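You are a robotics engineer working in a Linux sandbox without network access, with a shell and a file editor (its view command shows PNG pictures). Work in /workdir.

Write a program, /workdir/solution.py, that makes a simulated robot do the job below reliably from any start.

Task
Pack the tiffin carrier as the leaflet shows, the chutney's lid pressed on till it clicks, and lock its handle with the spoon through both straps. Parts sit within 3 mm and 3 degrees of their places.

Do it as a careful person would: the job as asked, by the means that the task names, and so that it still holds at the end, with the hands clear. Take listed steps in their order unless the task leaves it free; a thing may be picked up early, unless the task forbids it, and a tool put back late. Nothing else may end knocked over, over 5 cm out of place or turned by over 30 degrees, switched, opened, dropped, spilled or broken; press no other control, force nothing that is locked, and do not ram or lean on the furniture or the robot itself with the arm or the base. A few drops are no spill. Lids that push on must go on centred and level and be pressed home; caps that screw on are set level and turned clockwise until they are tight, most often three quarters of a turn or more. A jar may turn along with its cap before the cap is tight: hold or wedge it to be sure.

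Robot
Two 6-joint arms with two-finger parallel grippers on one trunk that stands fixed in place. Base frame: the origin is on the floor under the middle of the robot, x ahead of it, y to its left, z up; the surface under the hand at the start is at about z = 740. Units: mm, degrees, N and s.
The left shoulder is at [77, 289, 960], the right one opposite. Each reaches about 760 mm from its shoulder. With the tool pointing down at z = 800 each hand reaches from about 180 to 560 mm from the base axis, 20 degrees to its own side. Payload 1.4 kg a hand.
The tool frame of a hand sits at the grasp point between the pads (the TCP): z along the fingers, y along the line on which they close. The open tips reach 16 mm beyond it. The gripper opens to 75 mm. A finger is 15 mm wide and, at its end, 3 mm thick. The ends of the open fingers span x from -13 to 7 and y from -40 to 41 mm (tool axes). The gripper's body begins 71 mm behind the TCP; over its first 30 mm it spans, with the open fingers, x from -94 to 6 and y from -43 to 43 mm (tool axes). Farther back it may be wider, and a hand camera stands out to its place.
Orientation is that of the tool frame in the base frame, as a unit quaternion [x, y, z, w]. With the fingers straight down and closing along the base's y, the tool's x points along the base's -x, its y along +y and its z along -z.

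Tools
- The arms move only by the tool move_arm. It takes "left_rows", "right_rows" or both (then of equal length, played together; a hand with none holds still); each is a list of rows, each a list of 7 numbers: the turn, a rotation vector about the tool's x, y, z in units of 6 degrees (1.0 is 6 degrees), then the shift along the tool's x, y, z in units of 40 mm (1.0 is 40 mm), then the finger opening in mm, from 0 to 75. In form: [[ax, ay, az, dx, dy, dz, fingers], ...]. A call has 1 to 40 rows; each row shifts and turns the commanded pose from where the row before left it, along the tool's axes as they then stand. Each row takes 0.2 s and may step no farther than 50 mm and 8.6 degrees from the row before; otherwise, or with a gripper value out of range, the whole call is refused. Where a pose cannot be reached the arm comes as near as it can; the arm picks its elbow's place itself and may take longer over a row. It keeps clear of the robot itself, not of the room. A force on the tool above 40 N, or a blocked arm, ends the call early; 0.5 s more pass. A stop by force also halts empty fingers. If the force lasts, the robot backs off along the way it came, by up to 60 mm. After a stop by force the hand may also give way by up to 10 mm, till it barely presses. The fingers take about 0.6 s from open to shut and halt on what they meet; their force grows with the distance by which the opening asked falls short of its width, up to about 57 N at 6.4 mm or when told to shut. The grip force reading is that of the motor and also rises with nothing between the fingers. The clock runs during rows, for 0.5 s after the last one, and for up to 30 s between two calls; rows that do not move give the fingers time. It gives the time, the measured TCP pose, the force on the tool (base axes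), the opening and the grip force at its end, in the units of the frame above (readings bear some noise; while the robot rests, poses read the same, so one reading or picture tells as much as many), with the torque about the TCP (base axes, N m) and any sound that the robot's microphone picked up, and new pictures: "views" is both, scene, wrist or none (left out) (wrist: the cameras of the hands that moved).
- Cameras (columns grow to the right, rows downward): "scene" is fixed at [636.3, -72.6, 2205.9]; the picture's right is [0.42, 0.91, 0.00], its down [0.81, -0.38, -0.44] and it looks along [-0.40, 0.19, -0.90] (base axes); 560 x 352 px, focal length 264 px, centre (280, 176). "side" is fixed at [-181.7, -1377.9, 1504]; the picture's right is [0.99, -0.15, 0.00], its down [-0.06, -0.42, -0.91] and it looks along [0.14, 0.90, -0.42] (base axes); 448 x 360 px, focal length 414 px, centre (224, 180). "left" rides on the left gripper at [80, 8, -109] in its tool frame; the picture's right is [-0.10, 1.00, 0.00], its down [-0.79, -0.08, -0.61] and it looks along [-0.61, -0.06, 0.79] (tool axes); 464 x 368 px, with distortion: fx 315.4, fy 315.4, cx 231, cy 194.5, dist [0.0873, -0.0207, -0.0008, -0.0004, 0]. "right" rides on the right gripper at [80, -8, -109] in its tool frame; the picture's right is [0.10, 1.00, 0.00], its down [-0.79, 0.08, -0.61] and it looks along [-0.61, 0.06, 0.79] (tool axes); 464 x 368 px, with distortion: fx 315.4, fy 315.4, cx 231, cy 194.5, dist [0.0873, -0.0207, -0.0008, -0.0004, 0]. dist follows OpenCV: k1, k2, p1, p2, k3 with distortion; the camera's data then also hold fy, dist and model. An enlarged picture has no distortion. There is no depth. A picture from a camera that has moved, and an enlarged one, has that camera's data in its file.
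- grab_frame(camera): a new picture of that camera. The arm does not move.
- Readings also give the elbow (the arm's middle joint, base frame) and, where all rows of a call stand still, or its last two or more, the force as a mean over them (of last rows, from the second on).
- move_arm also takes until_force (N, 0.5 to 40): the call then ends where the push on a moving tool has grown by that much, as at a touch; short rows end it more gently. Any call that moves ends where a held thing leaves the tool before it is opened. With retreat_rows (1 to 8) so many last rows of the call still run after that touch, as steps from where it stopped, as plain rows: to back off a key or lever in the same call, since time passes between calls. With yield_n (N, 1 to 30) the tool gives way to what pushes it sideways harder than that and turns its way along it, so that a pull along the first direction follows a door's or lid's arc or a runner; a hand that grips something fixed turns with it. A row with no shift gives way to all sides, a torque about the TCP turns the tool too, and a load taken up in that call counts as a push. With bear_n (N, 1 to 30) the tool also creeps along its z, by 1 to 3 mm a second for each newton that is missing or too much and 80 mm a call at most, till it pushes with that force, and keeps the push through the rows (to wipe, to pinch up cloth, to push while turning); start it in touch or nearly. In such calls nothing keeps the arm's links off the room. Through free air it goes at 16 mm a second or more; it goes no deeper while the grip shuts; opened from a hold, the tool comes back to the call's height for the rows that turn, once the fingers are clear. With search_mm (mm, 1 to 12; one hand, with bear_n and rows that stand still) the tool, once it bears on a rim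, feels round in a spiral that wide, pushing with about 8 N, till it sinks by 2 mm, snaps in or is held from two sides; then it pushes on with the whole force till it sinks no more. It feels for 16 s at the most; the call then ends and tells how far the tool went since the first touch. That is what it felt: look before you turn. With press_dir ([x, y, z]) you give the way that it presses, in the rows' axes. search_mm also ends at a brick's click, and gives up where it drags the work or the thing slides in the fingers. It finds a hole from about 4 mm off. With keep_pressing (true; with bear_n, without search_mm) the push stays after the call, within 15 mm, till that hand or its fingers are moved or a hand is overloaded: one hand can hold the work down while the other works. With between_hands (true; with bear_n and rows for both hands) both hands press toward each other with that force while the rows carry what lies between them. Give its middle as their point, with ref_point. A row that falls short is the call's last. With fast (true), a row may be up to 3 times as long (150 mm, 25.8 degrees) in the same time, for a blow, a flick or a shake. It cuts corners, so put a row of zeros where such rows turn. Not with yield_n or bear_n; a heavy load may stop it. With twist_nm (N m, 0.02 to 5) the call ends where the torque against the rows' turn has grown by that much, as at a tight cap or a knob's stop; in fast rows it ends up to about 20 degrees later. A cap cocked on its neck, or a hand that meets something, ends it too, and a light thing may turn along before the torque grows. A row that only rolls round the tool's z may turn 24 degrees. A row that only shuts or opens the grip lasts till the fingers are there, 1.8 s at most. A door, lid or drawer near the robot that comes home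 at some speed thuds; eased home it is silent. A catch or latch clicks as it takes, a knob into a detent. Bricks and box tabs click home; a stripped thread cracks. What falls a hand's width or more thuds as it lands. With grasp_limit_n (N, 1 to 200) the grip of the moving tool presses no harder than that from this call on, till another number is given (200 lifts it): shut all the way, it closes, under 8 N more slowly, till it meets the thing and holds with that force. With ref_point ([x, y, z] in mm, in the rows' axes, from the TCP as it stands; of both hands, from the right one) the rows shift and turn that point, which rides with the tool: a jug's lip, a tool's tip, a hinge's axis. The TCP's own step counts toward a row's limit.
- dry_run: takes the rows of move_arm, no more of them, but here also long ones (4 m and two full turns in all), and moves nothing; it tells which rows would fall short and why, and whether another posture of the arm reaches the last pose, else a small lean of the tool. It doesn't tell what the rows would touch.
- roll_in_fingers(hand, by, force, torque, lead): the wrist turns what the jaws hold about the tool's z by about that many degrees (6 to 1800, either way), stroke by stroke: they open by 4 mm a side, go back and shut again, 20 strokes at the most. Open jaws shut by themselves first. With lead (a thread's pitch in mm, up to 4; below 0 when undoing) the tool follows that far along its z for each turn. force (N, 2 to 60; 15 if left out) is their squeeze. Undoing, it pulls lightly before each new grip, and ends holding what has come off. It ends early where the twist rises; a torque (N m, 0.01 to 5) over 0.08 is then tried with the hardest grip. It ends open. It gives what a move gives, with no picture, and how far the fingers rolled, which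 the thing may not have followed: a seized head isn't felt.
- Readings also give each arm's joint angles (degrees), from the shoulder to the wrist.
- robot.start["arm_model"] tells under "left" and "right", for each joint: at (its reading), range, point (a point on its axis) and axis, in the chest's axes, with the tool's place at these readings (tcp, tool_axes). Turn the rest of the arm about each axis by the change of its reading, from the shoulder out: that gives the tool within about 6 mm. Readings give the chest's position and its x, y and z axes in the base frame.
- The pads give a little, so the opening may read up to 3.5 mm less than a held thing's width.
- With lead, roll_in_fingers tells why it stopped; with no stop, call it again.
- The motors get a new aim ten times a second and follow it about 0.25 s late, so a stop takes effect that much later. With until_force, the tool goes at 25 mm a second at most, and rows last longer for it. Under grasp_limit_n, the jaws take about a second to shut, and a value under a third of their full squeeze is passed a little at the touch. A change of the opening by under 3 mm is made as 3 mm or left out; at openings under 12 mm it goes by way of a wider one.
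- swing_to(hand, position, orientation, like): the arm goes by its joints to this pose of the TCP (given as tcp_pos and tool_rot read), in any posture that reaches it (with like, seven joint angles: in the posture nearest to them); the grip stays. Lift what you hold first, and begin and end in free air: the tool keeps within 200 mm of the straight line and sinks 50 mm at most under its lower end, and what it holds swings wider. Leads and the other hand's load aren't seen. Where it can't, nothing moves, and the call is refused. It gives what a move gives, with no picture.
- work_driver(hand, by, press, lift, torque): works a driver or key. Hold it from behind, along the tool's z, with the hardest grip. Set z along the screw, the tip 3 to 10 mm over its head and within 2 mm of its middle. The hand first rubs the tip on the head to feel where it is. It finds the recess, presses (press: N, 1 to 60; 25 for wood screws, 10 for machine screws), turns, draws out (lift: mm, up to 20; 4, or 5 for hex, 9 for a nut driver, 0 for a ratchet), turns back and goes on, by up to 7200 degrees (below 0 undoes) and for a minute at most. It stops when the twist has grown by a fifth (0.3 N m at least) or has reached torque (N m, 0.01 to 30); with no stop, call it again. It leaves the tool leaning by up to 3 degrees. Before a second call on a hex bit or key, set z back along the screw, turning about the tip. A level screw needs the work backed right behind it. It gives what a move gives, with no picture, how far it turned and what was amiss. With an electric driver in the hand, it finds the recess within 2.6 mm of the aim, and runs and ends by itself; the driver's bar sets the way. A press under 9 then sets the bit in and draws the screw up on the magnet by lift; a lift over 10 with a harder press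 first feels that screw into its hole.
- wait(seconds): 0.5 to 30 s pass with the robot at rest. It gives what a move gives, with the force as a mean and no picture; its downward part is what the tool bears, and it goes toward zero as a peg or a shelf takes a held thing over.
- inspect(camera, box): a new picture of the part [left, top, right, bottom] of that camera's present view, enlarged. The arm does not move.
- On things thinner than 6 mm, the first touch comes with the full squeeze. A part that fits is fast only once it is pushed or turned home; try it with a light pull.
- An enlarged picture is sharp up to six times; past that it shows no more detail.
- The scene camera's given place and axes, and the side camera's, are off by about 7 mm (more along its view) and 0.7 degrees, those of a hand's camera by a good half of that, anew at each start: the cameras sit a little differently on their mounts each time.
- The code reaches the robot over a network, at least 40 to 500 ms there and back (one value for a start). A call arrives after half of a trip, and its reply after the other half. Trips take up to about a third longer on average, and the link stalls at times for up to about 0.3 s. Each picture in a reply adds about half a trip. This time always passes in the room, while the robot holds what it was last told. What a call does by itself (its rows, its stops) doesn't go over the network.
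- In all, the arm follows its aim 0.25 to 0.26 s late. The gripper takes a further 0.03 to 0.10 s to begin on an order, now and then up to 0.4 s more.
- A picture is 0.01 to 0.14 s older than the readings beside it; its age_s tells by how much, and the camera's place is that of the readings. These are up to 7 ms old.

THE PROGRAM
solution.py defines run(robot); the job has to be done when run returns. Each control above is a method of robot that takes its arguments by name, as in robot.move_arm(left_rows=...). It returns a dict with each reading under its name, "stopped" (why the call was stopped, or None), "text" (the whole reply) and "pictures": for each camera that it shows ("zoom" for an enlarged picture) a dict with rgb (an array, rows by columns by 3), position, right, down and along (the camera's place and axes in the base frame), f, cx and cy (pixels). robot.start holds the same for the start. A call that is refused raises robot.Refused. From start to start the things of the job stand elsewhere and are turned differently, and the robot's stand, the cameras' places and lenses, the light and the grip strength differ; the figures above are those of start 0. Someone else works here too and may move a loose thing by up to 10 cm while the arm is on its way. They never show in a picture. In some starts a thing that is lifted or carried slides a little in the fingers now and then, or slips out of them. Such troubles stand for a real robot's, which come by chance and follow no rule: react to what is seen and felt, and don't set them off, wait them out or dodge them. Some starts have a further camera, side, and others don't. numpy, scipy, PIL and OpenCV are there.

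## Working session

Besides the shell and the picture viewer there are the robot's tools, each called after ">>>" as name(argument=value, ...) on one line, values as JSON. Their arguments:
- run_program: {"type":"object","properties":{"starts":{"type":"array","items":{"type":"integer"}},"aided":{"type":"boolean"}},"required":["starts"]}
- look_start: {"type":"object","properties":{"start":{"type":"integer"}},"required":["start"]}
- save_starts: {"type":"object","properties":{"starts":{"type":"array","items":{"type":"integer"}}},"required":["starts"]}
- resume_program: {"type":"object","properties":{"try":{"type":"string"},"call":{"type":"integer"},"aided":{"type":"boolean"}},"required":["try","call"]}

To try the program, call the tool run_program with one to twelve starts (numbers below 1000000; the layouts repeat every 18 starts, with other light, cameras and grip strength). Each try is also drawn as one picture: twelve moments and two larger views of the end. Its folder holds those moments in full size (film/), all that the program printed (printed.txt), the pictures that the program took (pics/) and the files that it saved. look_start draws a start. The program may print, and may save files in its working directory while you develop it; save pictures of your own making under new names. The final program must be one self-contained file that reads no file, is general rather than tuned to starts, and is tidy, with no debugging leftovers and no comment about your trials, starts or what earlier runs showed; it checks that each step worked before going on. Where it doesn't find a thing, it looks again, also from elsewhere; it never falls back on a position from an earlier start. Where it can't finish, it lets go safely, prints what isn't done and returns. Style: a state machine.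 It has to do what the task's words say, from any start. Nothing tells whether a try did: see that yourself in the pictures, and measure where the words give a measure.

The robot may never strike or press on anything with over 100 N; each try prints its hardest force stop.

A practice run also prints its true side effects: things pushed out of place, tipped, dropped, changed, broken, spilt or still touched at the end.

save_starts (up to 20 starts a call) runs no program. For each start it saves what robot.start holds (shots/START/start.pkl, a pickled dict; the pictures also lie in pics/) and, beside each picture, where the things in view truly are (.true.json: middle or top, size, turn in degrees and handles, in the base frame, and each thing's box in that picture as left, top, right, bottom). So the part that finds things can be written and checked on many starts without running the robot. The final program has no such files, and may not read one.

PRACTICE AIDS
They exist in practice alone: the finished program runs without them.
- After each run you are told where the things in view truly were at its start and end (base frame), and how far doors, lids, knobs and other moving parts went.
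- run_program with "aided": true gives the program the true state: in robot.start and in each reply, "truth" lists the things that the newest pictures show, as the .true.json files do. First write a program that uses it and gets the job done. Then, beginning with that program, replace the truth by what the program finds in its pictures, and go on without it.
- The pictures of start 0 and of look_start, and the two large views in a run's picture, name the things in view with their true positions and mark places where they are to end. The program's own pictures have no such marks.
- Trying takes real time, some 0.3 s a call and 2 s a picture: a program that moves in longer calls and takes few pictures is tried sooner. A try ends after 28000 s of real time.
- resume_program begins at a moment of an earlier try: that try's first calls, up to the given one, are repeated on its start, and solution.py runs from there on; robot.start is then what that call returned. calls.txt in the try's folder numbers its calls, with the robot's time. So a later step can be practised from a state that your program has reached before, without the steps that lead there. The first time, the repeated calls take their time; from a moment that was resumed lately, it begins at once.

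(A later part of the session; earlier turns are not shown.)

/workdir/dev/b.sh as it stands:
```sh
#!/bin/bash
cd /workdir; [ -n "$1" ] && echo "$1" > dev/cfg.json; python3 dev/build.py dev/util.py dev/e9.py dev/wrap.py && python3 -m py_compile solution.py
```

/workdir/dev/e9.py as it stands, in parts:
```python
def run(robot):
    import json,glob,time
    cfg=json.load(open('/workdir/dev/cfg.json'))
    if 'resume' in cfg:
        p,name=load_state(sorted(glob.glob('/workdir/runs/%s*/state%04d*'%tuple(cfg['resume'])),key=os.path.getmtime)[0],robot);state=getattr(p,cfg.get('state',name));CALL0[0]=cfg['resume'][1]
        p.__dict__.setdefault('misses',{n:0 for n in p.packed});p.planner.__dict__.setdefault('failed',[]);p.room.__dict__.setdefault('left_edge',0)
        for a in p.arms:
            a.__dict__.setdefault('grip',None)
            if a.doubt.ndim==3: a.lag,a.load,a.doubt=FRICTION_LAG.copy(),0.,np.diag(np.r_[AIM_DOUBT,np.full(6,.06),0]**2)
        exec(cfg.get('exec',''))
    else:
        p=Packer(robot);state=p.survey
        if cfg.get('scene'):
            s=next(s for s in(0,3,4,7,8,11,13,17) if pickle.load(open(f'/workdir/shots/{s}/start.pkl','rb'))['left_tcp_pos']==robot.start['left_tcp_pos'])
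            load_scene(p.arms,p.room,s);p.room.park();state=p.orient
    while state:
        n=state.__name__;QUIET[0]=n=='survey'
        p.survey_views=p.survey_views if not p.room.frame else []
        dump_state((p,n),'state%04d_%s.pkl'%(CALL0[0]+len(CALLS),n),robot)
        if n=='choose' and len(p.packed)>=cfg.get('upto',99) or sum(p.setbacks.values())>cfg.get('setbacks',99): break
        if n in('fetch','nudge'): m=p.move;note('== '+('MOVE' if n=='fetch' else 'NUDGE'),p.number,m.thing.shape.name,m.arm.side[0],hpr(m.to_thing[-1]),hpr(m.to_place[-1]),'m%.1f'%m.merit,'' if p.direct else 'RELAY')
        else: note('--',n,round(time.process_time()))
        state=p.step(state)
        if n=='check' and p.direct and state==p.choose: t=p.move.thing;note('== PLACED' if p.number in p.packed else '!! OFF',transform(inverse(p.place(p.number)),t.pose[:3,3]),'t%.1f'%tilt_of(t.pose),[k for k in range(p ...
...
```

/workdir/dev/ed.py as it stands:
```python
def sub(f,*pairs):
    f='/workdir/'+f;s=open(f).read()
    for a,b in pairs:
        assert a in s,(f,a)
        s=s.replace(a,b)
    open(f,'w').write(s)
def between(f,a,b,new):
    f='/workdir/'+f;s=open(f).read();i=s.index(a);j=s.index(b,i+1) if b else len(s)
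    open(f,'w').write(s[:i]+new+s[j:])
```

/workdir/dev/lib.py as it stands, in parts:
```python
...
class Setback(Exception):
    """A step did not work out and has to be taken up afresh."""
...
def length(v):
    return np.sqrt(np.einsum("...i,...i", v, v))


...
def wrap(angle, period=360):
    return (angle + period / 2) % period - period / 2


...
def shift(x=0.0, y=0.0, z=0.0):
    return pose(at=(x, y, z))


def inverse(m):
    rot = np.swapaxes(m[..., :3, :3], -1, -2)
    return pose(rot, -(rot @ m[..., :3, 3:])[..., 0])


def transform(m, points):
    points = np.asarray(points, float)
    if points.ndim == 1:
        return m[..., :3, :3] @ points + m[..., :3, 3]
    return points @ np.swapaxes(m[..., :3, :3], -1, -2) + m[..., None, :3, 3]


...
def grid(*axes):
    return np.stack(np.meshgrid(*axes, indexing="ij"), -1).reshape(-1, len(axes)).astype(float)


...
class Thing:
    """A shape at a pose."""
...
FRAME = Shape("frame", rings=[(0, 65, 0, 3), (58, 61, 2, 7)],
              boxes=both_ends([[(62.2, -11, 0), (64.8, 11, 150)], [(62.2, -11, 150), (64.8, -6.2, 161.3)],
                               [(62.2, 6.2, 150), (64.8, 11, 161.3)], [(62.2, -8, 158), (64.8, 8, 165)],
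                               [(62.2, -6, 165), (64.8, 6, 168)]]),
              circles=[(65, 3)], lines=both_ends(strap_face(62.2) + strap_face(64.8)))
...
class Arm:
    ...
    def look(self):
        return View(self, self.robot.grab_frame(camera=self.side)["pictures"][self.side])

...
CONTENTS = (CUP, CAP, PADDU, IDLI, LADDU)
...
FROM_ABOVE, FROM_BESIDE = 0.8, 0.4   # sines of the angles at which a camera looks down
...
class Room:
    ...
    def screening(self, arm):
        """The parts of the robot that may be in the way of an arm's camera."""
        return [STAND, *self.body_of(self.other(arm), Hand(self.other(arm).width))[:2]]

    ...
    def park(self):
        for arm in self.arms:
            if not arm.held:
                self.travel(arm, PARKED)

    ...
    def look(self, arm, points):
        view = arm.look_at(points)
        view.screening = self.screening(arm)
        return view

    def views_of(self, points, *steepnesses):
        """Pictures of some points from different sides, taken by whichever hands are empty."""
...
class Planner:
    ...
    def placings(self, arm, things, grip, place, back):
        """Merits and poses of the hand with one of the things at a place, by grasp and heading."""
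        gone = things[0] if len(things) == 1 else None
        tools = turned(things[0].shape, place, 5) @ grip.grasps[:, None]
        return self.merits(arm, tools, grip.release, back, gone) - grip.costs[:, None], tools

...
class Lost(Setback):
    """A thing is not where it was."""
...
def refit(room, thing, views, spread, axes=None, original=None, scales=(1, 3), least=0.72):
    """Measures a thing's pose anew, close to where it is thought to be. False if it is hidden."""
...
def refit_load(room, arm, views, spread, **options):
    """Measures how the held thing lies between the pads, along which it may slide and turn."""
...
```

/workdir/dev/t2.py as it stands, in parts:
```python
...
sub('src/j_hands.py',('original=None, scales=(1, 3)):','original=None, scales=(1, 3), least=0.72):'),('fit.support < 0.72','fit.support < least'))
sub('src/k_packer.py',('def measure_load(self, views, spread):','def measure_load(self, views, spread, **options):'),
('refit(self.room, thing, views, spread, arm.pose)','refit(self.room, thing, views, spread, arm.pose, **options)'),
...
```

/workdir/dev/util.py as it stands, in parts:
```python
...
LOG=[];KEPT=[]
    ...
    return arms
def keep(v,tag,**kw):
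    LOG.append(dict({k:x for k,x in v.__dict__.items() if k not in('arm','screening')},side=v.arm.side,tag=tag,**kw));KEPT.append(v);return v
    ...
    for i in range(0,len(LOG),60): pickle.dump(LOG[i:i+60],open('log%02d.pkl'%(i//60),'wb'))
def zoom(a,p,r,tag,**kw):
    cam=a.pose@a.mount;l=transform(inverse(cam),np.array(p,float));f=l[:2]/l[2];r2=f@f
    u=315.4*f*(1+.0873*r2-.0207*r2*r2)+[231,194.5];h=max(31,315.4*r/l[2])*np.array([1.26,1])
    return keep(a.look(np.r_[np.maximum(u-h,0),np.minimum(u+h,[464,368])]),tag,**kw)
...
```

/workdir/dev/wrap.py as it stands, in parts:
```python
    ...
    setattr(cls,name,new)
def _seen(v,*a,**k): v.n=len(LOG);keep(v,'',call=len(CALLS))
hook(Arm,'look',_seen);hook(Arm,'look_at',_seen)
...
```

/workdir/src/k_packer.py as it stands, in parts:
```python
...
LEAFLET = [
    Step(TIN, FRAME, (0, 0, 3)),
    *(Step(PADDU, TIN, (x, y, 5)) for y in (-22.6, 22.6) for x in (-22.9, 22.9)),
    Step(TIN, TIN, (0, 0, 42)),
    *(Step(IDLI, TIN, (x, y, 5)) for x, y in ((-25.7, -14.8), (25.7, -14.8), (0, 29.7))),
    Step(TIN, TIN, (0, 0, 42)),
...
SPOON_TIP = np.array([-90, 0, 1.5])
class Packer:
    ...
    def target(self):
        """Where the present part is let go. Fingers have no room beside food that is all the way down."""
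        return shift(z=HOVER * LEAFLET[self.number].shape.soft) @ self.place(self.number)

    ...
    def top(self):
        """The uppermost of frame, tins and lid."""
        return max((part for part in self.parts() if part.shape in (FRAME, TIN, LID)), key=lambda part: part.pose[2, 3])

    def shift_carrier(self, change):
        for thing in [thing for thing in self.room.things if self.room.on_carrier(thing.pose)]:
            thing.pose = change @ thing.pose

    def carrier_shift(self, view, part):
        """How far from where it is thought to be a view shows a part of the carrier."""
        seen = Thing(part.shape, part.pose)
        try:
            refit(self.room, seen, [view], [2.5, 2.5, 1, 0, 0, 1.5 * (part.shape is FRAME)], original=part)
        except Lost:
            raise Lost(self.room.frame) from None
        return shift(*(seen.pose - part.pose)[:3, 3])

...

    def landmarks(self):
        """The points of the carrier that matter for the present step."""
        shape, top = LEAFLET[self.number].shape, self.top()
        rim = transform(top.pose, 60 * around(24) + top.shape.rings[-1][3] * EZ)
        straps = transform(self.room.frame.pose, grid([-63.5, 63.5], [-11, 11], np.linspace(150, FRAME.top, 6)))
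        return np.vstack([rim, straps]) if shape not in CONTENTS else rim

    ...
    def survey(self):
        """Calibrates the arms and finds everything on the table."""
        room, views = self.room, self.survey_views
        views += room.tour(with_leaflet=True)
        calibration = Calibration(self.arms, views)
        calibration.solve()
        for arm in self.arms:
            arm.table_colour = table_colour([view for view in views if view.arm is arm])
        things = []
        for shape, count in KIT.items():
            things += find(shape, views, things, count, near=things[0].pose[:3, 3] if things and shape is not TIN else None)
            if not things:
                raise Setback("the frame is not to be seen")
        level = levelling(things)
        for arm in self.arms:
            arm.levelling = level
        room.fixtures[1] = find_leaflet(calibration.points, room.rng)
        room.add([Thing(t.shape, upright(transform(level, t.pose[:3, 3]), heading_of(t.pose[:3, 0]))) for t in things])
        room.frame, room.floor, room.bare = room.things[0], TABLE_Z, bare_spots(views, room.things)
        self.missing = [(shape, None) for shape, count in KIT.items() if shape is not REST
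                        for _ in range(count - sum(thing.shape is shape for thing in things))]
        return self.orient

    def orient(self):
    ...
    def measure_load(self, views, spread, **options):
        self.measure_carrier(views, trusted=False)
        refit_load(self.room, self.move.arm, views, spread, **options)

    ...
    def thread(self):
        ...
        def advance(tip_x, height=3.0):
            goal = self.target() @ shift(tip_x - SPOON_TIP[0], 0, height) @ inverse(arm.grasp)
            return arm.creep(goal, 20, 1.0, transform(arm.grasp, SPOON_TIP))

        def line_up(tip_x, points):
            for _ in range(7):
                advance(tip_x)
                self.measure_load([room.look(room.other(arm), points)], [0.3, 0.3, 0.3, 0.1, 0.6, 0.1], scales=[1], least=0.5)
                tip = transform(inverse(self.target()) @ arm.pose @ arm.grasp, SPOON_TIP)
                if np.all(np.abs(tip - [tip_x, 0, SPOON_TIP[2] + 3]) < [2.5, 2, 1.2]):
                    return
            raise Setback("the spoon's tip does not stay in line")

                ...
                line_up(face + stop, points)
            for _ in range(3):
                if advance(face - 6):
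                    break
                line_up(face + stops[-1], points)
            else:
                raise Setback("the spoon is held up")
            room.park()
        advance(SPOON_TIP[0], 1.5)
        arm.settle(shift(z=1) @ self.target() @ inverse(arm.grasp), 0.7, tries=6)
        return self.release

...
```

```bash
cd /workdir && cat > /tmp/p6.py <<'EOF'
import sys; sys.path.insert(0,'/workdir/dev')
from ed import *
between('src/k_packer.py','    def carrier_shift(','    def landmarks(','''    def carrier_shift(self, view, turned_by):
        """How far from where it is thought to be a view shows the carrier."""
        part = self.top() if LEAFLET[self.number].shape in CONTENTS or view.arm.held else self.room.frame
        seen = Thing(part.shape, part.pose)
        try:
            refit(self.room, seen, [view], [2.5, 2.5, 1, 0, 0, turned_by * (part.shape is FRAME)], original=part)
        except Lost:
            raise Lost(self.room.frame) from None
        return shift(*(seen.pose - part.pose)[:3, 3])

    def align(self, views):
        """Corrects where views were taken from, so that they agree about the carrier."""
        for view in views:
            back = inverse(self.carrier_shift(view, turned_by=0.3))
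            view.pose, view.hand = back @ view.pose, back @ view.hand

    def measure_carrier(self, views):
        """Takes the carrier to stand where the first view shows it."""
        change = self.carrier_shift(views[0], turned_by=1.5)
        self.shift_carrier(change)
        if LEAFLET[self.number].shape not in CONTENTS or length(change[:3, 3]) > 4:
            refit(self.room, self.room.frame, views[:1], [0.7, 0.7, 0, 0, 0, 1.5])
        self.align(views[1:])

''')
sub('src/k_packer.py',('self.measure_carrier(views, trusted=False)','self.align(views)'))
between('src/k_packer.py','        def line_up(','        advance(SPOON_TIP[0], 1.5)','''        def line_up(tip_x, points, aligned):
            for _ in range(6):
                advance(tip_x)
                view = room.look(aligned.arm, points)
                view.pose, view.hand = aligned.pose, aligned.hand
                refit_load(room, arm, [view], [0.3, 0.3, 0.3, 0.1, 0.6, 0.1], scales=[1], least=0.5)
                tip = transform(inverse(self.target()) @ arm.pose @ arm.grasp, SPOON_TIP)
                if np.all(np.abs(tip - [tip_x, 0, SPOON_TIP[2] + 3]) < [2.5, 2, 1.2]):
                    break

        self.placings[self.number] += 1
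        for face, stops in ((64.8, (16, 4)), (-62.2, (10, 4))):
            points = transform(self.target(), grid(face + np.arange(-10, 31, 8), [-13, 0, 13], [7]))
            for _ in range(4):
                advance(face + stops[0])
                views = room.views_of(points, FROM_ABOVE, FROM_BESIDE)
                self.measure_load(views, [1, 0.5, 0.5, 0.5, 1.2, 0.5], least=0.6)
                for stop in stops:
                    line_up(face + stop, points, views[-1])
                if advance(face - 6):
                    break
            else:
                raise Setback("the spoon is held up")
            room.park()
''')
EOF
python3 /tmp/p6.py; grep -hE " F[0-9]+ frame" runs/041*/trace.txt | awk '{n=($5 ~ /\]/ && $4 ~ /,/)?2:1; for(i=1;i<=NF;i++) if($i=="sup"){y=$(i-1); sub(/\]/,"",y); s=$(i+3)}; if (y>1.5||y<-1.5) print}' | cut -c1-120 | head -20
```

```text
162 F6 frame [55] [477.8 -58.4 739.2] d [-0.1 0.1 -1.8 0 0 -0.4] sup 0.99 seen 0.74 [0.1 0.4 0.6 0 0 0.1]
162 F7 frame [56] [478.3 -60.2 738.2] d [0.5 -1.8 -1 0 0 -0.4] sup 0.96 seen 0.70 [0.2 0.5 0.4 0 0 0.1]
162 F8 frame [55, 56] [477.8 -58.4 739.2] d [0 0 0 0 0 -0.4] sup 0.98 seen 1.45 [0.1 0.2 0 0 0 0.1]
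547 F106 frame [144] [479.9 -60 739.9] d [0.3 0.1 0.1 0 0 -0.3] sup 0.98 seen 0.53 [0.5 0.1 0.8 0 0 0.6]
547 F107 frame [145] [479.8 -59.2 739.6] d [0.2 0.9 -0.2 0 0 -0.1] sup 1.00 seen 0.46 [0.5 1.8 0.4 0 0 0.1]
547 F108 frame [144, 145] [479.6 -60.1 739.8] d [0 0 0 0 0 -0.1] sup 0.99 seen 0.99 [0.2 0.1 0 0 0 0.2]
573 F111 frame [147] [480.4 -58.1 739.] d [0.5 1.7 0.1 0 0 -0.1] sup 1.00 seen 0.63 [0.2 0.6 0.5 0 0 0.1]
573 F112 frame [146, 147] [479.9 -59.8 738.9] d [0 0 0 0 0 -0.] sup 0.98 seen 1.21 [0.1 0.1 0 0 0 0.1]
766 F158 frame [180] [480.2 -60.3 738.4] d [-1.2 0.3 0.6 0 0 -0.4] sup 0.94 seen 0.53 [0.2 0.2 0.4 0 0 0.2]
766 F159 frame [181] [479.4 -57 738.3] d [-0.8 3.4 -0.1 0 0 -0.4] sup 0.99 seen 0.55 [0.1 0.5 0.4 0 0 0.1]
766 F160 frame [180, 181] [480.2 -60.3 738.4] d [0 0 0 0 0 -0.4] sup 0.97 seen 1.10 [0.1 0.1 0 0 0 0.1]
1088 F246 frame [234] [478.9 -60 739.] d [-0.3 -1.7 0 0 0 -0.3] sup 0.95 seen 0.36 [0.3 0.1 0 0 0 0.3]
1149 F258 frame [243] [479.6 -60.2 738.9] d [-0.9 -0.8 -1 0 0 -0.1] sup 0.93 seen 0.46 [0.2 0.1 0.4 0 0 0.2]
1149 F259 frame [244] [478.7 -58 739.2] d [-0.9 2.1 0.3 0 0 -0.] sup 0.97 seen 0.26 [0.1 0.6 0.7 0 0 0.1]
1149 F260 frame [243, 244] [479.8 -60.2 738.9] d [0.2 -0.1 0 0 0 -0.2] sup 0.94 seen 0.75 [0.1 0.1 0 0 0 0.1]
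125 F3 frame [53] [462.4 66.9 739.4] d [-1.9 -0.2 -0.7 0 0 -0.7] sup 0.99 seen 0.43 [0.3 0.4 0.5 0 0 0.2]
125 F4 frame [53] [462.4 66.9 739.4] d [0 0 0 0 0 -0.7] sup 0.99 seen 0.43 [0.2 0.2 0 0 0 0.2]
1068 F235 frame [212] [463.4 69.2 739.7] d [-0.3 0.2 0 0 0 -0.2] sup 0.92 seen 0.15 [0.2 0.1 0 0 0 0.2]
1107 F245 frame [219] [462.7 68.5 738.4] d [0.5 0.3 0 0 0 -0.1] sup 0.98 seen 0.46 [0.1 0.1 0 0 0 0.1]
1125 F247 frame [221] [463.4 69.5 738.7] d [0.6 1.1 0.3 0 0 -0.1] sup 0.97 seen 0.25 [0.1 0.5 0.7 0 0 0.1]
```

```bash
cd /workdir && cat > /tmp/p7.py <<'EOF'
import sys; sys.path.insert(0,'/workdir/dev')
from ed import *
sub('src/k_packer.py',('def align(self, views):','def align(self, views, turned_by):'),('self.carrier_shift(view, turned_by=0.3)','self.carrier_shift(view, turned_by)'),
('''        if LEAFLET[self.number].shape not in CONTENTS or length(change[:3, 3]) > 4:
            refit(self.room, self.room.frame, views[:1], [0.7, 0.7, 0, 0, 0, 1.5])
        self.align(views[1:])
''','''        self.align(views[1:], turned_by=1.5)
        if LEAFLET[self.number].shape not in CONTENTS or length(change[:3, 3]) > 4:
            refit(self.room, self.room.frame, views, [0.7, 0.7, 0, 0, 0, 1.5])
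'''),('self.align(views)','self.align(views, turned_by=0.3)'),
('''        return self.orient
''','''        views.clear()
        return self.orient
'''))
between('dev/util.py','def keep(','def zoom(','''NV=[0,0]
def keep(v,tag,**kw):
    LOG.append(dict({k:x for k,x in v.__dict__.items() if k not in('arm','screening')},side=v.arm.side,tag=tag,**kw));KEPT.append(v);NV[0]+=1
    if len(LOG)>=16: save(10)
    return v
def save(n=99):
    for e,v in zip(LOG,KEPT): e['scr']=[(t.shape.opening,t.pose) for t in v.screening[2:]];e['pose']=v.pose;e['hand']=v.hand
    pickle.dump(LOG[:n],open('log%03d.pkl'%NV[1],'wb'));NV[1]+=1;del LOG[:n],KEPT[:n]
''')
sub('dev/wrap.py',('v.n=len(LOG)','v.n=NV[0]'))
sub('dev/e9.py',("round(time.process_time()))","round(time.process_time()),__import__('resource').getrusage(0).ru_maxrss//1000)"))
EOF
python3 /tmp/p7.py; rm -rf runs/0[12]*/state* runs/03[0-8]*/state*; dev/b.sh '{"setbacks":7}'
```

```text
(no output)
```

>>> run_program(starts=[25,26,27,28,30,31,32,34])

```text
start 25: the program ran to its end; ended at 2335 s after 1049 calls; force stops 0; side effects: none; picture: runs/044_start25/film.png
truly, at the start (base frame, mm): carrier frame middle [485.0, 157.0, 824.0], turned -169.0 degrees; tiffin tin middle [235.0, 307.0, 763.0], turned 105.0 degrees; tiffin tin middle [262.0, 477.0, 763.0], turned -1.0 degrees; tiffin tin middle [436.0, 560.0, 763.0], turned 2.0 degrees; shallow tiffin lid middle [401.0, 344.0, 748.0], turned 88.0 degrees; fried paddu dumpling middle [230.0, 0.0, 757.0], turned -88.0 degrees; fried paddu dumpling middle [313.0, 43.0, 757.0], turned -19.0 degrees; fried paddu dumpling middle [235.0, -97.0, 757.0], turned 109.0 degrees; fried paddu dumpling middle [329.0, -88.0, 757.0], turned -63.0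 degrees; small idli middle [405.0, -163.0, 754.0], turned 141.0 degrees; small idli middle [493.0, -205.0, 750.0], turned 167.0 degrees; small idli middle [411.0, 9.0, 754.0], turned 172.0 degrees; boondi laddu middle [386.0, -88.0, 759.0], turned 171.0 degrees; boondi laddu middle [593.0, -182.0, 755.0], turned -121.0 degrees; chutney cup middle [238.0, 192.0, 754.0], turned 90.0 degrees; carrier handle middle [562.0, 389.0, 763.0], turned 96.0 degrees
truly, at the end (base frame, mm): carrier frame middle [485.0, 157.0, 824.0], turned -169.0 degrees; tiffin tin middle [486.0, 158.0, 809.0], turned -169.0 degrees; tiffin tin middle [485.0, 158.0, 767.0], turned 10.0 degrees; tiffin tin middle [486.0, 158.0, 851.0], turned -72.0 degrees; shallow tiffin lid middle [485.0, 157.0, 878.0], turned 75.0 degrees; fried paddu dumpling middle [467.0, 131.0, 761.0], turned -107.0 degrees; fried paddu dumpling middle [459.0, 175.0, 761.0], turned -133.0 degrees; fried paddu dumpling middle [513.0, 141.0, 761.0], turned -118.0 degrees; fried paddu dumpling middle [503.0, 185.0, 761.0], turned 28.0 degrees; small idli middle [492.0, 129.0, 800.0], turned 112.0 degrees; small idli middle [508.0, 177.0, 800.0], turned -127.0 degrees; small idli middle [459.0, 167.0, 800.0], turned -111.0 degrees; boondi laddu middle [458.0, 176.0, 847.0], turned 72.0 degrees; boondi laddu middle [504.0, 185.0, 847.0], turned 75.0 degrees; chutney cup middle [489.0, 140.0, 846.0], turned -84.0 degrees; carrier handle middle [485.0, 157.0, 910.0], turned 11.0 degrees

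start 26: the program ran to its end; ended at 1607 s after 813 calls; force stops 0; side effects: tf paddu0 broken; tf paddu3 broken; tf tin1 is still touched; picture: runs/044_start26/film.png
truly, at the start (base frame, mm): carrier frame middle [452.0, 80.0, 824.0], turned -93.0 degrees; tiffin tin middle [279.0, 251.0, 763.0], turned 104.0 degrees; tiffin tin middle [299.0, 444.0, 763.0], turned 68.0 degrees; tiffin tin middle [516.0, 524.0, 763.0], turned -7.0 degrees; shallow tiffin lid middle [484.0, 283.0, 748.0], turned 101.0 degrees; fried paddu dumpling middle [314.0, -15.0, 757.0], turned 147.0 degrees; fried paddu dumpling middle [305.0, -156.0, 757.0], turned 90.0 degrees; fried paddu dumpling middle [548.0, -241.0, 753.0], turned 8.0 degrees; fried paddu dumpling middle [614.0, 139.0, 753.0], turned 90.0 degrees; small idli middle [380.0, -143.0, 754.0], turned 63.0 degrees; small idli middle [465.0, -213.0, 754.0], turned -2.0 degrees; small idli middle [460.0, -32.0, 754.0], turned 109.0 degrees; boondi laddu middle [460.0, -143.0, 759.0], turned 174.0 degrees; boondi laddu middle [642.0, -224.0, 755.0], turned 76.0 degrees; chutney cup middle [305.0, 135.0, 754.0], turned -178.0 degrees; carrier handle middle [688.0, 378.0, 763.0], turned 0.0 degrees
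truly, at the end (base frame, mm): carrier frame middle [453.0, 81.0, 824.0], turned -92.0 degrees; tiffin tin middle [279.0, 251.0, 763.0], turned 104.0 degrees; tiffin tin middle [453.0, 82.0, 767.0], turned -84.0 degrees; tiffin tin middle [516.0, 524.0, 763.0], turned -7.0 degrees; shallow tiffin lid middle [484.0, 283.0, 748.0], turned 101.0 degrees; fried paddu dumpling middle [477.0, 52.0, 761.0], turned 178.0 degrees; fried paddu dumpling middle [432.0, 60.0, 761.0], turned 64.0 degrees; fried paddu dumpling middle [433.0, 106.0, 761.0], turned 103.0 degrees; fried paddu dumpling middle [478.0, 100.0, 761.0], turned 109.0 degrees; small idli middle [380.0, -143.0, 754.0], turned 63.0 degrees; small idli middle [465.0, -213.0, 754.0], turned -2.0 degrees; small idli middle [460.0, -32.0, 754.0], turned 109.0 degrees; boondi laddu middle [460.0, -143.0, 759.0], turned 174.0 degrees; boondi laddu middle [642.0, -224.0, 755.0], turned 76.0 degrees; chutney cup middle [305.0, 135.0, 754.0], turned -178.0 degrees; carrier handle middle [688.0, 378.0, 763.0], turned 0.0 degrees

start 27: the program ran to its end; ended at 2594 s after 1270 calls; force stops 0; side effects: none; picture: runs/044_start27/film.png
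truly, at the start (base frame, mm): carrier frame middle [498.0, -6.0, 824.0], turned 88.0 degrees; tiffin tin middle [286.0, 159.0, 763.0], turned 90.0 degrees; tiffin tin middle [271.0, 311.0, 763.0], turned 88.0 degrees; tiffin tin middle [443.0, 345.0, 763.0], turned 65.0 degrees; shallow tiffin lid middle [454.0, 155.0, 748.0], turned 83.0 degrees; fried paddu dumpling middle [475.0, -271.0, 757.0], turned 145.0 degrees; fried paddu dumpling middle [360.0, -336.0, 757.0], turned -145.0 degrees; fried paddu dumpling middle [282.0, -378.0, 755.0], turned 160.0 degrees; fried paddu dumpling middle [337.0, -115.0, 757.0], turned -172.0 degrees; small idli middle [351.0, -239.0, 754.0], turned 60.0 degrees; small idli middle [653.0, -350.0, 750.0], turned 77.0 degrees; small idli middle [365.0, -24.0, 750.0], turned 62.0 degrees; boondi laddu middle [632.0, -282.0, 755.0], turned 87.0 degrees; boondi laddu middle [427.0, -366.0, 759.0], turned 78.0 degrees; chutney cup middle [274.0, 55.0, 754.0], turned -175.0 degrees; carrier handle middle [563.0, 220.0, 763.0], turned -90.0 degrees
truly, at the end (base frame, mm): carrier frame middle [498.0, -6.0, 824.0], turned 88.0 degrees; tiffin tin middle [498.0, -5.0, 767.0], turned 98.0 degrees; tiffin tin middle [498.0, -7.0, 851.0], turned -54.0 degrees; tiffin tin middle [498.0, -6.0, 809.0], turned 23.0 degrees; shallow tiffin lid middle [497.0, -7.0, 878.0], turned 94.0 degrees; fried paddu dumpling middle [522.0, 16.0, 761.0], turned -152.0 degrees; fried paddu dumpling middle [478.0, 19.0, 761.0], turned 54.0 degrees; fried paddu dumpling middle [519.0, -30.0, 761.0], turned -148.0 degrees; fried paddu dumpling middle [475.0, -28.0, 761.0], turned 165.0 degrees; small idli middle [485.0, 21.0, 800.0], turned 58.0 degrees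; small idli middle [528.0, -7.0, 800.0], turned 74.0 degrees; small idli middle [483.0, -32.0, 800.0], turned 79.0 degrees; boondi laddu middle [476.0, 18.0, 847.0], turned 149.0 degrees; boondi laddu middle [474.0, -29.0, 847.0], turned 85.0 degrees; chutney cup middle [516.0, -6.0, 846.0], turned 112.0 degrees; carrier handle middle [499.0, -5.0, 910.0], turned -92.0 degrees

start 28: the program ran to its end; ended at 1994 s after 978 calls; force stops 0; side effects: tf paddu3 broken; tf idli1 broken; picture: runs/044_start28/film.png
truly, at the start (base frame, mm): carrier frame middle [432.0, 100.0, 824.0], turned -87.0 degrees; tiffin tin middle [270.0, 282.0, 763.0], turned 92.0 degrees; tiffin tin middle [287.0, 429.0, 763.0], turned 89.0 degrees; tiffin tin middle [494.0, 515.0, 763.0], turned 99.0 degrees; shallow tiffin lid middle [452.0, 291.0, 748.0], turned 103.0 degrees; fried paddu dumpling middle [292.0, -62.0, 757.0], turned -86.0 degrees; fried paddu dumpling middle [365.0, -18.0, 757.0], turned 37.0 degrees; fried paddu dumpling middle [565.0, -267.0, 753.0], turned -147.0 degrees; fried paddu dumpling middle [544.0, 57.0, 753.0], turned 11.0 degrees; small idli middle [546.0, 150.0, 750.0], turned -103.0 degrees; small idli middle [373.0, -110.0, 754.0], turned -28.0 degrees; small idli middle [294.0, -222.0, 754.0], turned 28.0 degrees; boondi laddu middle [451.0, -144.0, 759.0], turned 173.0 degrees; boondi laddu middle [687.0, -187.0, 755.0], turned -174.0 degrees; chutney cup middle [254.0, 137.0, 754.0], turned 90.0 degrees; carrier handle middle [580.0, 343.0, 763.0], turned -72.0 degrees
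truly, at the end (base frame, mm): carrier frame middle [431.0, 102.0, 824.0], turned -88.0 degrees; tiffin tin middle [432.0, 103.0, 809.0], turned -78.0 degrees; tiffin tin middle [431.0, 103.0, 767.0], turned -89.0 degrees; tiffin tin middle [494.0, 515.0, 763.0], turned 99.0 degrees; shallow tiffin lid middle [452.0, 291.0, 748.0], turned 103.0 degrees; small idli middle [417.0, 127.0, 800.0], turned 157.0 degrees; small idli middle [454.0, 99.0, 800.0], turned 52.0 degrees; small idli middle [419.0, 76.0, 800.0], turned 16.0 degrees; boondi laddu middle [451.0, -144.0, 759.0], turned 173.0 degrees; boondi laddu middle [687.0, -187.0, 755.0], turned -174.0 degrees; chutney cup middle [254.0, 137.0, 754.0], turned 90.0 degrees; carrier handle middle [580.0, 343.0, 763.0], turned -72.0 degrees; long locking spoon middle [572.0, -92.0, 756.0], turned -89.0 degrees; green chutney lid middle [240.0, 58.0, 745.0], turned 81.0 degrees; spoon rest middle [572.0, -86.0, 748.0], turned -89.0 degrees; leaf-lined tray middle [371.0, -143.0, 742.0], turned -91.0 degrees

start 30: the program ran to its end; ended at 1762 s after 864 calls; force stops 0; side effects: tf paddu0 broken; picture: runs/044_start30/film.png
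truly, at the start (base frame, mm): carrier frame middle [490.0, 10.0, 824.0], turned -77.0 degrees; tiffin tin middle [360.0, 174.0, 763.0], turned 84.0 degrees; tiffin tin middle [340.0, 334.0, 763.0], turned 94.0 degrees; tiffin tin middle [540.0, 418.0, 763.0], turned -31.0 degrees; shallow tiffin lid middle [556.0, 171.0, 748.0], turned -81.0 degrees; fried paddu dumpling middle [352.0, -145.0, 757.0], turned -96.0 degrees; fried paddu dumpling middle [508.0, -128.0, 757.0], turned -81.0 degrees; fried paddu dumpling middle [366.0, -222.0, 757.0], turned -103.0 degrees; fried paddu dumpling middle [430.0, -161.0, 757.0], turned 15.0 degrees; small idli middle [514.0, -396.0, 753.0], turned 135.0 degrees; small idli middle [431.0, -288.0, 754.0], turned -6.0 degrees; small idli middle [501.0, -233.0, 754.0], turned -83.0 degrees; boondi laddu middle [667.0, -255.0, 755.0], turned 119.0 degrees; boondi laddu middle [723.0, -325.0, 755.0], turned 136.0 degrees; chutney cup middle [355.0, 50.0, 754.0], turned 86.0 degrees; carrier handle middle [666.0, 33.0, 763.0], turned 86.0 degrees
truly, at the end (base frame, mm): carrier frame middle [519.0, -28.0, 824.0], turned -114.0 degrees; tiffin tin middle [360.0, 174.0, 763.0], turned 84.0 degrees; tiffin tin middle [518.0, -28.0, 767.0], turned -66.0 degrees; tiffin tin middle [540.0, 418.0, 763.0], turned -31.0 degrees; shallow tiffin lid middle [556.0, 171.0, 748.0], turned -81.0 degrees; fried paddu dumpling middle [489.0, -42.0, 761.0], turned 144.0 degrees; fried paddu dumpling middle [530.0, -60.0, 761.0], turned -54.0 degrees; fried paddu dumpling middle [506.0, 2.0, 761.0], turned -113.0 degrees; fried paddu dumpling middle [547.0, -18.0, 761.0], turned 103.0 degrees; small idli middle [514.0, -396.0, 753.0],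 turned 134.0 degrees; small idli middle [431.0, -288.0, 754.0], turned -6.0 degrees; small idli middle [501.0, -233.0, 754.0], turned -83.0 degrees; boondi laddu middle [667.0, -255.0, 755.0], turned 119.0 degrees; boondi laddu middle [723.0, -325.0, 755.0], turned 136.0 degrees; chutney cup middle [355.0, 50.0, 754.0], turned 86.0 degrees; carrier handle middle [666.0, 33.0, 763.0], turned 86.0 degrees

start 31: the program ran to its end; ended at 2606 s after 1226 calls; force stops 0; side effects: none; picture: runs/044_start31/film.png
truly, at the start (base frame, mm): carrier frame middle [446.0, 111.0, 824.0], turned -111.0 degrees; tiffin tin middle [271.0, 255.0, 763.0], turned 91.0 degrees; tiffin tin middle [276.0, 402.0, 763.0], turned 95.0 degrees; tiffin tin middle [444.0, 423.0, 763.0], turned 97.0 degrees; shallow tiffin lid middle [437.0, 273.0, 748.0], turned 87.0 degrees; fried paddu dumpling middle [296.0, -102.0, 757.0], turned 91.0 degrees; fried paddu dumpling middle [297.0, -179.0, 757.0], turned -119.0 degrees; fried paddu dumpling middle [314.0, -256.0, 757.0], turned -91.0 degrees; fried paddu dumpling middle [380.0, -23.0, 757.0], turned -146.0 degrees; small idli middle [575.0, -272.0, 750.0], turned 57.0 degrees; small idli middle [390.0, -251.0, 754.0], turned 56.0 degrees; small idli middle [584.0, 183.0, 750.0], turned 91.0 degrees; boondi laddu middle [451.0, -149.0, 759.0], turned 174.0 degrees; boondi laddu middle [476.0, -297.0, 755.0], turned -179.0 degrees; chutney cup middle [297.0, 154.0, 754.0], turned 80.0 degrees; carrier handle middle [638.0, 393.0, 763.0], turned 60.0 degrees
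truly, at the end (base frame, mm): carrier frame middle [443.0, 102.0, 824.0], turned -112.0 degrees; tiffin tin middle [440.0, 103.0, 851.0], turned -51.0 degrees; tiffin tin middle [441.0, 104.0, 809.0], turned -87.0 degrees; tiffin tin middle [442.0, 103.0, 767.0], turned 33.0 degrees; shallow tiffin lid middle [440.0, 102.0, 879.0], turned 120.0 degrees; fried paddu dumpling middle [413.0, 90.0, 761.0], turned 55.0 degrees; fried paddu dumpling middle [471.0, 115.0, 761.0], turned -5.0 degrees; fried paddu dumpling middle [430.0, 132.0, 761.0], turned 87.0 degrees; fried paddu dumpling middle [455.0, 73.0, 761.0], turned 122.0 degrees; small idli middle [470.0, 92.0, 800.0], turned 40.0 degrees; small idli middle [438.0, 132.0, 800.0], turned 129.0 degrees; small idli middle [419.0, 85.0, 800.0], turned 11.0 degrees; boondi laddu middle [410.0, 89.0, 847.0], turned 111.0 degrees; boondi laddu middle [427.0, 135.0, 847.0], turned -66.0 degrees; chutney cup middle [459.0, 97.0, 846.0], turned 159.0 degrees; carrier handle middle [443.0, 102.0, 911.0], turned 68.0 degrees

start 32: the program ran to its end; ended at 2852 s after 1291 calls; force stops 0; side effects: tf paddu3 broken; tf spoon is still touched; picture: runs/044_start32/film.png
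truly, at the start (base frame, mm): carrier frame middle [413.0, 13.0, 824.0], turned -29.0 degrees; tiffin tin middle [298.0, 207.0, 763.0], turned 102.0 degrees; tiffin tin middle [352.0, 429.0, 763.0], turned -118.0 degrees; tiffin tin middle [637.0, 369.0, 763.0], turned 122.0 degrees; shallow tiffin lid middle [465.0, 207.0, 748.0], turned -15.0 degrees; fried paddu dumpling middle [296.0, -115.0, 757.0], turned -87.0 degrees; fried paddu dumpling middle [383.0, -311.0, 757.0], turned -175.0 degrees; fried paddu dumpling middle [307.0, -298.0, 757.0], turned -82.0 degrees; fried paddu dumpling middle [376.0, -118.0, 757.0], turned 24.0 degrees; small idli middle [372.0, -198.0, 754.0], turned 61.0 degrees; small idli middle [566.0, -302.0, 750.0], turned 26.0 degrees; small idli middle [456.0, -121.0, 754.0], turned 135.0 degrees; boondi laddu middle [452.0, -201.0, 759.0], turned 172.0 degrees; boondi laddu middle [442.0, -328.0, 759.0], turned 75.0 degrees; chutney cup middle [261.0, 71.0, 754.0], turned 86.0 degrees; carrier handle middle [607.0, 94.0, 763.0], turned 93.0 degrees
truly, at the end (base frame, mm): carrier frame middle [413.0, 13.0, 824.0], turned -29.0 degrees; tiffin tin middle [414.0, 12.0, 767.0], turned 149.0 degrees; tiffin tin middle [415.0, 12.0, 809.0], turned 134.0 degrees; tiffin tin middle [414.0, 12.0, 851.0], turned 71.0 degrees; shallow tiffin lid middle [413.0, 13.0, 878.0], turned -55.0 degrees; fried paddu dumpling middle [383.0, 3.0, 761.0], turned -45.0 degrees; fried paddu dumpling middle [404.0, 43.0, 761.0], turned -123.0 degrees; fried paddu dumpling middle [424.0, -18.0, 761.0], turned -26.0 degrees; fried paddu dumpling middle [445.0, 20.0, 761.0], turned -68.0 degrees; small idli middle [399.0, 37.0, 800.0], turned -83.0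 degrees; small idli middle [443.0, 14.0, 800.0], turned 88.0 degrees; small idli middle [402.0, -14.0, 800.0], turned -94.0 degrees; boondi laddu middle [446.0, 22.0, 847.0], turned 126.0 degrees; boondi laddu middle [404.0, 45.0, 847.0], turned 142.0 degrees; carrier handle middle [412.0, 13.0, 910.0], turned 151.0 degrees; long locking spoon middle [242.0, 108.0, 899.0], turned 152.0 degrees

start 34: the program ran to its end; ended at 3168 s after 1601 calls; force stops 0; side effects: none; picture: runs/044_start34/film.png
truly, at the start (base frame, mm): carrier frame middle [487.0, 13.0, 824.0], turned -85.0 degrees; tiffin tin middle [320.0, 161.0, 763.0], turned 91.0 degrees; tiffin tin middle [373.0, 374.0, 763.0], turned 73.0 degrees; tiffin tin middle [566.0, 330.0, 763.0], turned -5.0 degrees; shallow tiffin lid middle [503.0, 175.0, 748.0], turned 87.0 degrees; fried paddu dumpling middle [458.0, -91.0, 754.0], turned -92.0 degrees; fried paddu dumpling middle [424.0, -237.0, 757.0], turned -115.0 degrees; fried paddu dumpling middle [513.0, -376.0, 755.0], turned 99.0 degrees; fried paddu dumpling middle [319.0, -315.0, 757.0], turned 31.0 degrees; small idli middle [334.0, -154.0, 754.0], turned 67.0 degrees; small idli middle [390.0, -370.0, 753.0], turned 48.0 degrees; small idli middle [528.0, -142.0, 754.0], turned -5.0 degrees; boondi laddu middle [483.0, -235.0, 759.0], turned 173.0 degrees; boondi laddu middle [683.0, -202.0, 755.0], turned -77.0 degrees; chutney cup middle [324.0, 50.0, 754.0], turned 12.0 degrees; carrier handle middle [637.0, 94.0, 763.0], turned -113.0 degrees
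truly, at the end (base frame, mm): carrier frame middle [487.0, 12.0, 824.0], turned -85.0 degrees; tiffin tin middle [488.0, 11.0, 809.0], turned -10.0 degrees; tiffin tin middle [488.0, 12.0, 767.0], turned -37.0 degrees; tiffin tin middle [487.0, 11.0, 851.0], turned -50.0 degrees; shallow tiffin lid middle [487.0, 12.0, 878.0], turned 60.0 degrees; fried paddu dumpling middle [513.0, -9.0, 761.0], turned 178.0 degrees; fried paddu dumpling middle [467.0, -12.0, 761.0], turned -82.0 degrees; fried paddu dumpling middle [509.0, 38.0, 761.0], turned 88.0 degrees; fried paddu dumpling middle [465.0, 33.0, 761.0], turned 15.0 degrees; small idli middle [470.0, 37.0, 800.0], turned -23.0 degrees; small idli middle [475.0, -15.0, 800.0], turned -117.0 degrees; small idli middle [517.0, 14.0, 800.0], turned -39.0 degrees; boondi laddu middle [462.0, 33.0, 847.0], turned -137.0 degrees; boondi laddu middle [464.0, -15.0, 847.0], turned -37.0 degrees; chutney cup middle [504.0, 13.0, 846.0], turned 86.0 degrees; carrier handle middle [488.0, 12.0, 910.0], turned -85.0 degrees
```

```bash
cd /workdir; ls; ls -d runs/* 2>/dev/null | tail -20; cat dev/tr.sh; wc -l src/*.py
```

```text
__pycache__
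dev
pics
runs
shots
solution.py
src
start0
runs/037_start0
runs/038_start0
runs/039_start1
runs/039_start2
runs/039_start5
runs/039_start6
runs/040_start2
runs/041_start21
runs/041_start22
runs/041_start29
runs/042_start21
runs/043_start21
runs/044_start25
runs/044_start26
runs/044_start27
runs/044_start28
runs/044_start30
runs/044_start31
runs/044_start32
runs/044_start34
#!/bin/bash
# tr.sh RUN [ntail]
for d in /workdir/runs/$1*; do echo $d | sed 's/.*runs.//'; grep -E "${G:-==|!!}" $d/trace.txt | cut -c1-${W:-130} | sed 's/== //' | awk '/PLACED/{sub(/.*PLACED/,"");printf " ->%s",$0;next}{printf "\n%s",$0}'; echo; tail -n ${2:-3} $d/trace.txt | cut -c1-130; done
   123 src/a_geometry.py
   131 src/b_shapes.py
    83 src/bb_parts.py
   305 src/c_arm.py
    87 src/d_view.py
   109 src/e_fit.py
   137 src/f_calibrate.py
   166 src/g_find.py
   265 src/h_room.py
   226 src/i_plan.py
   100 src/j_hands.py
   512 src/k_packer.py
  2244 total
```

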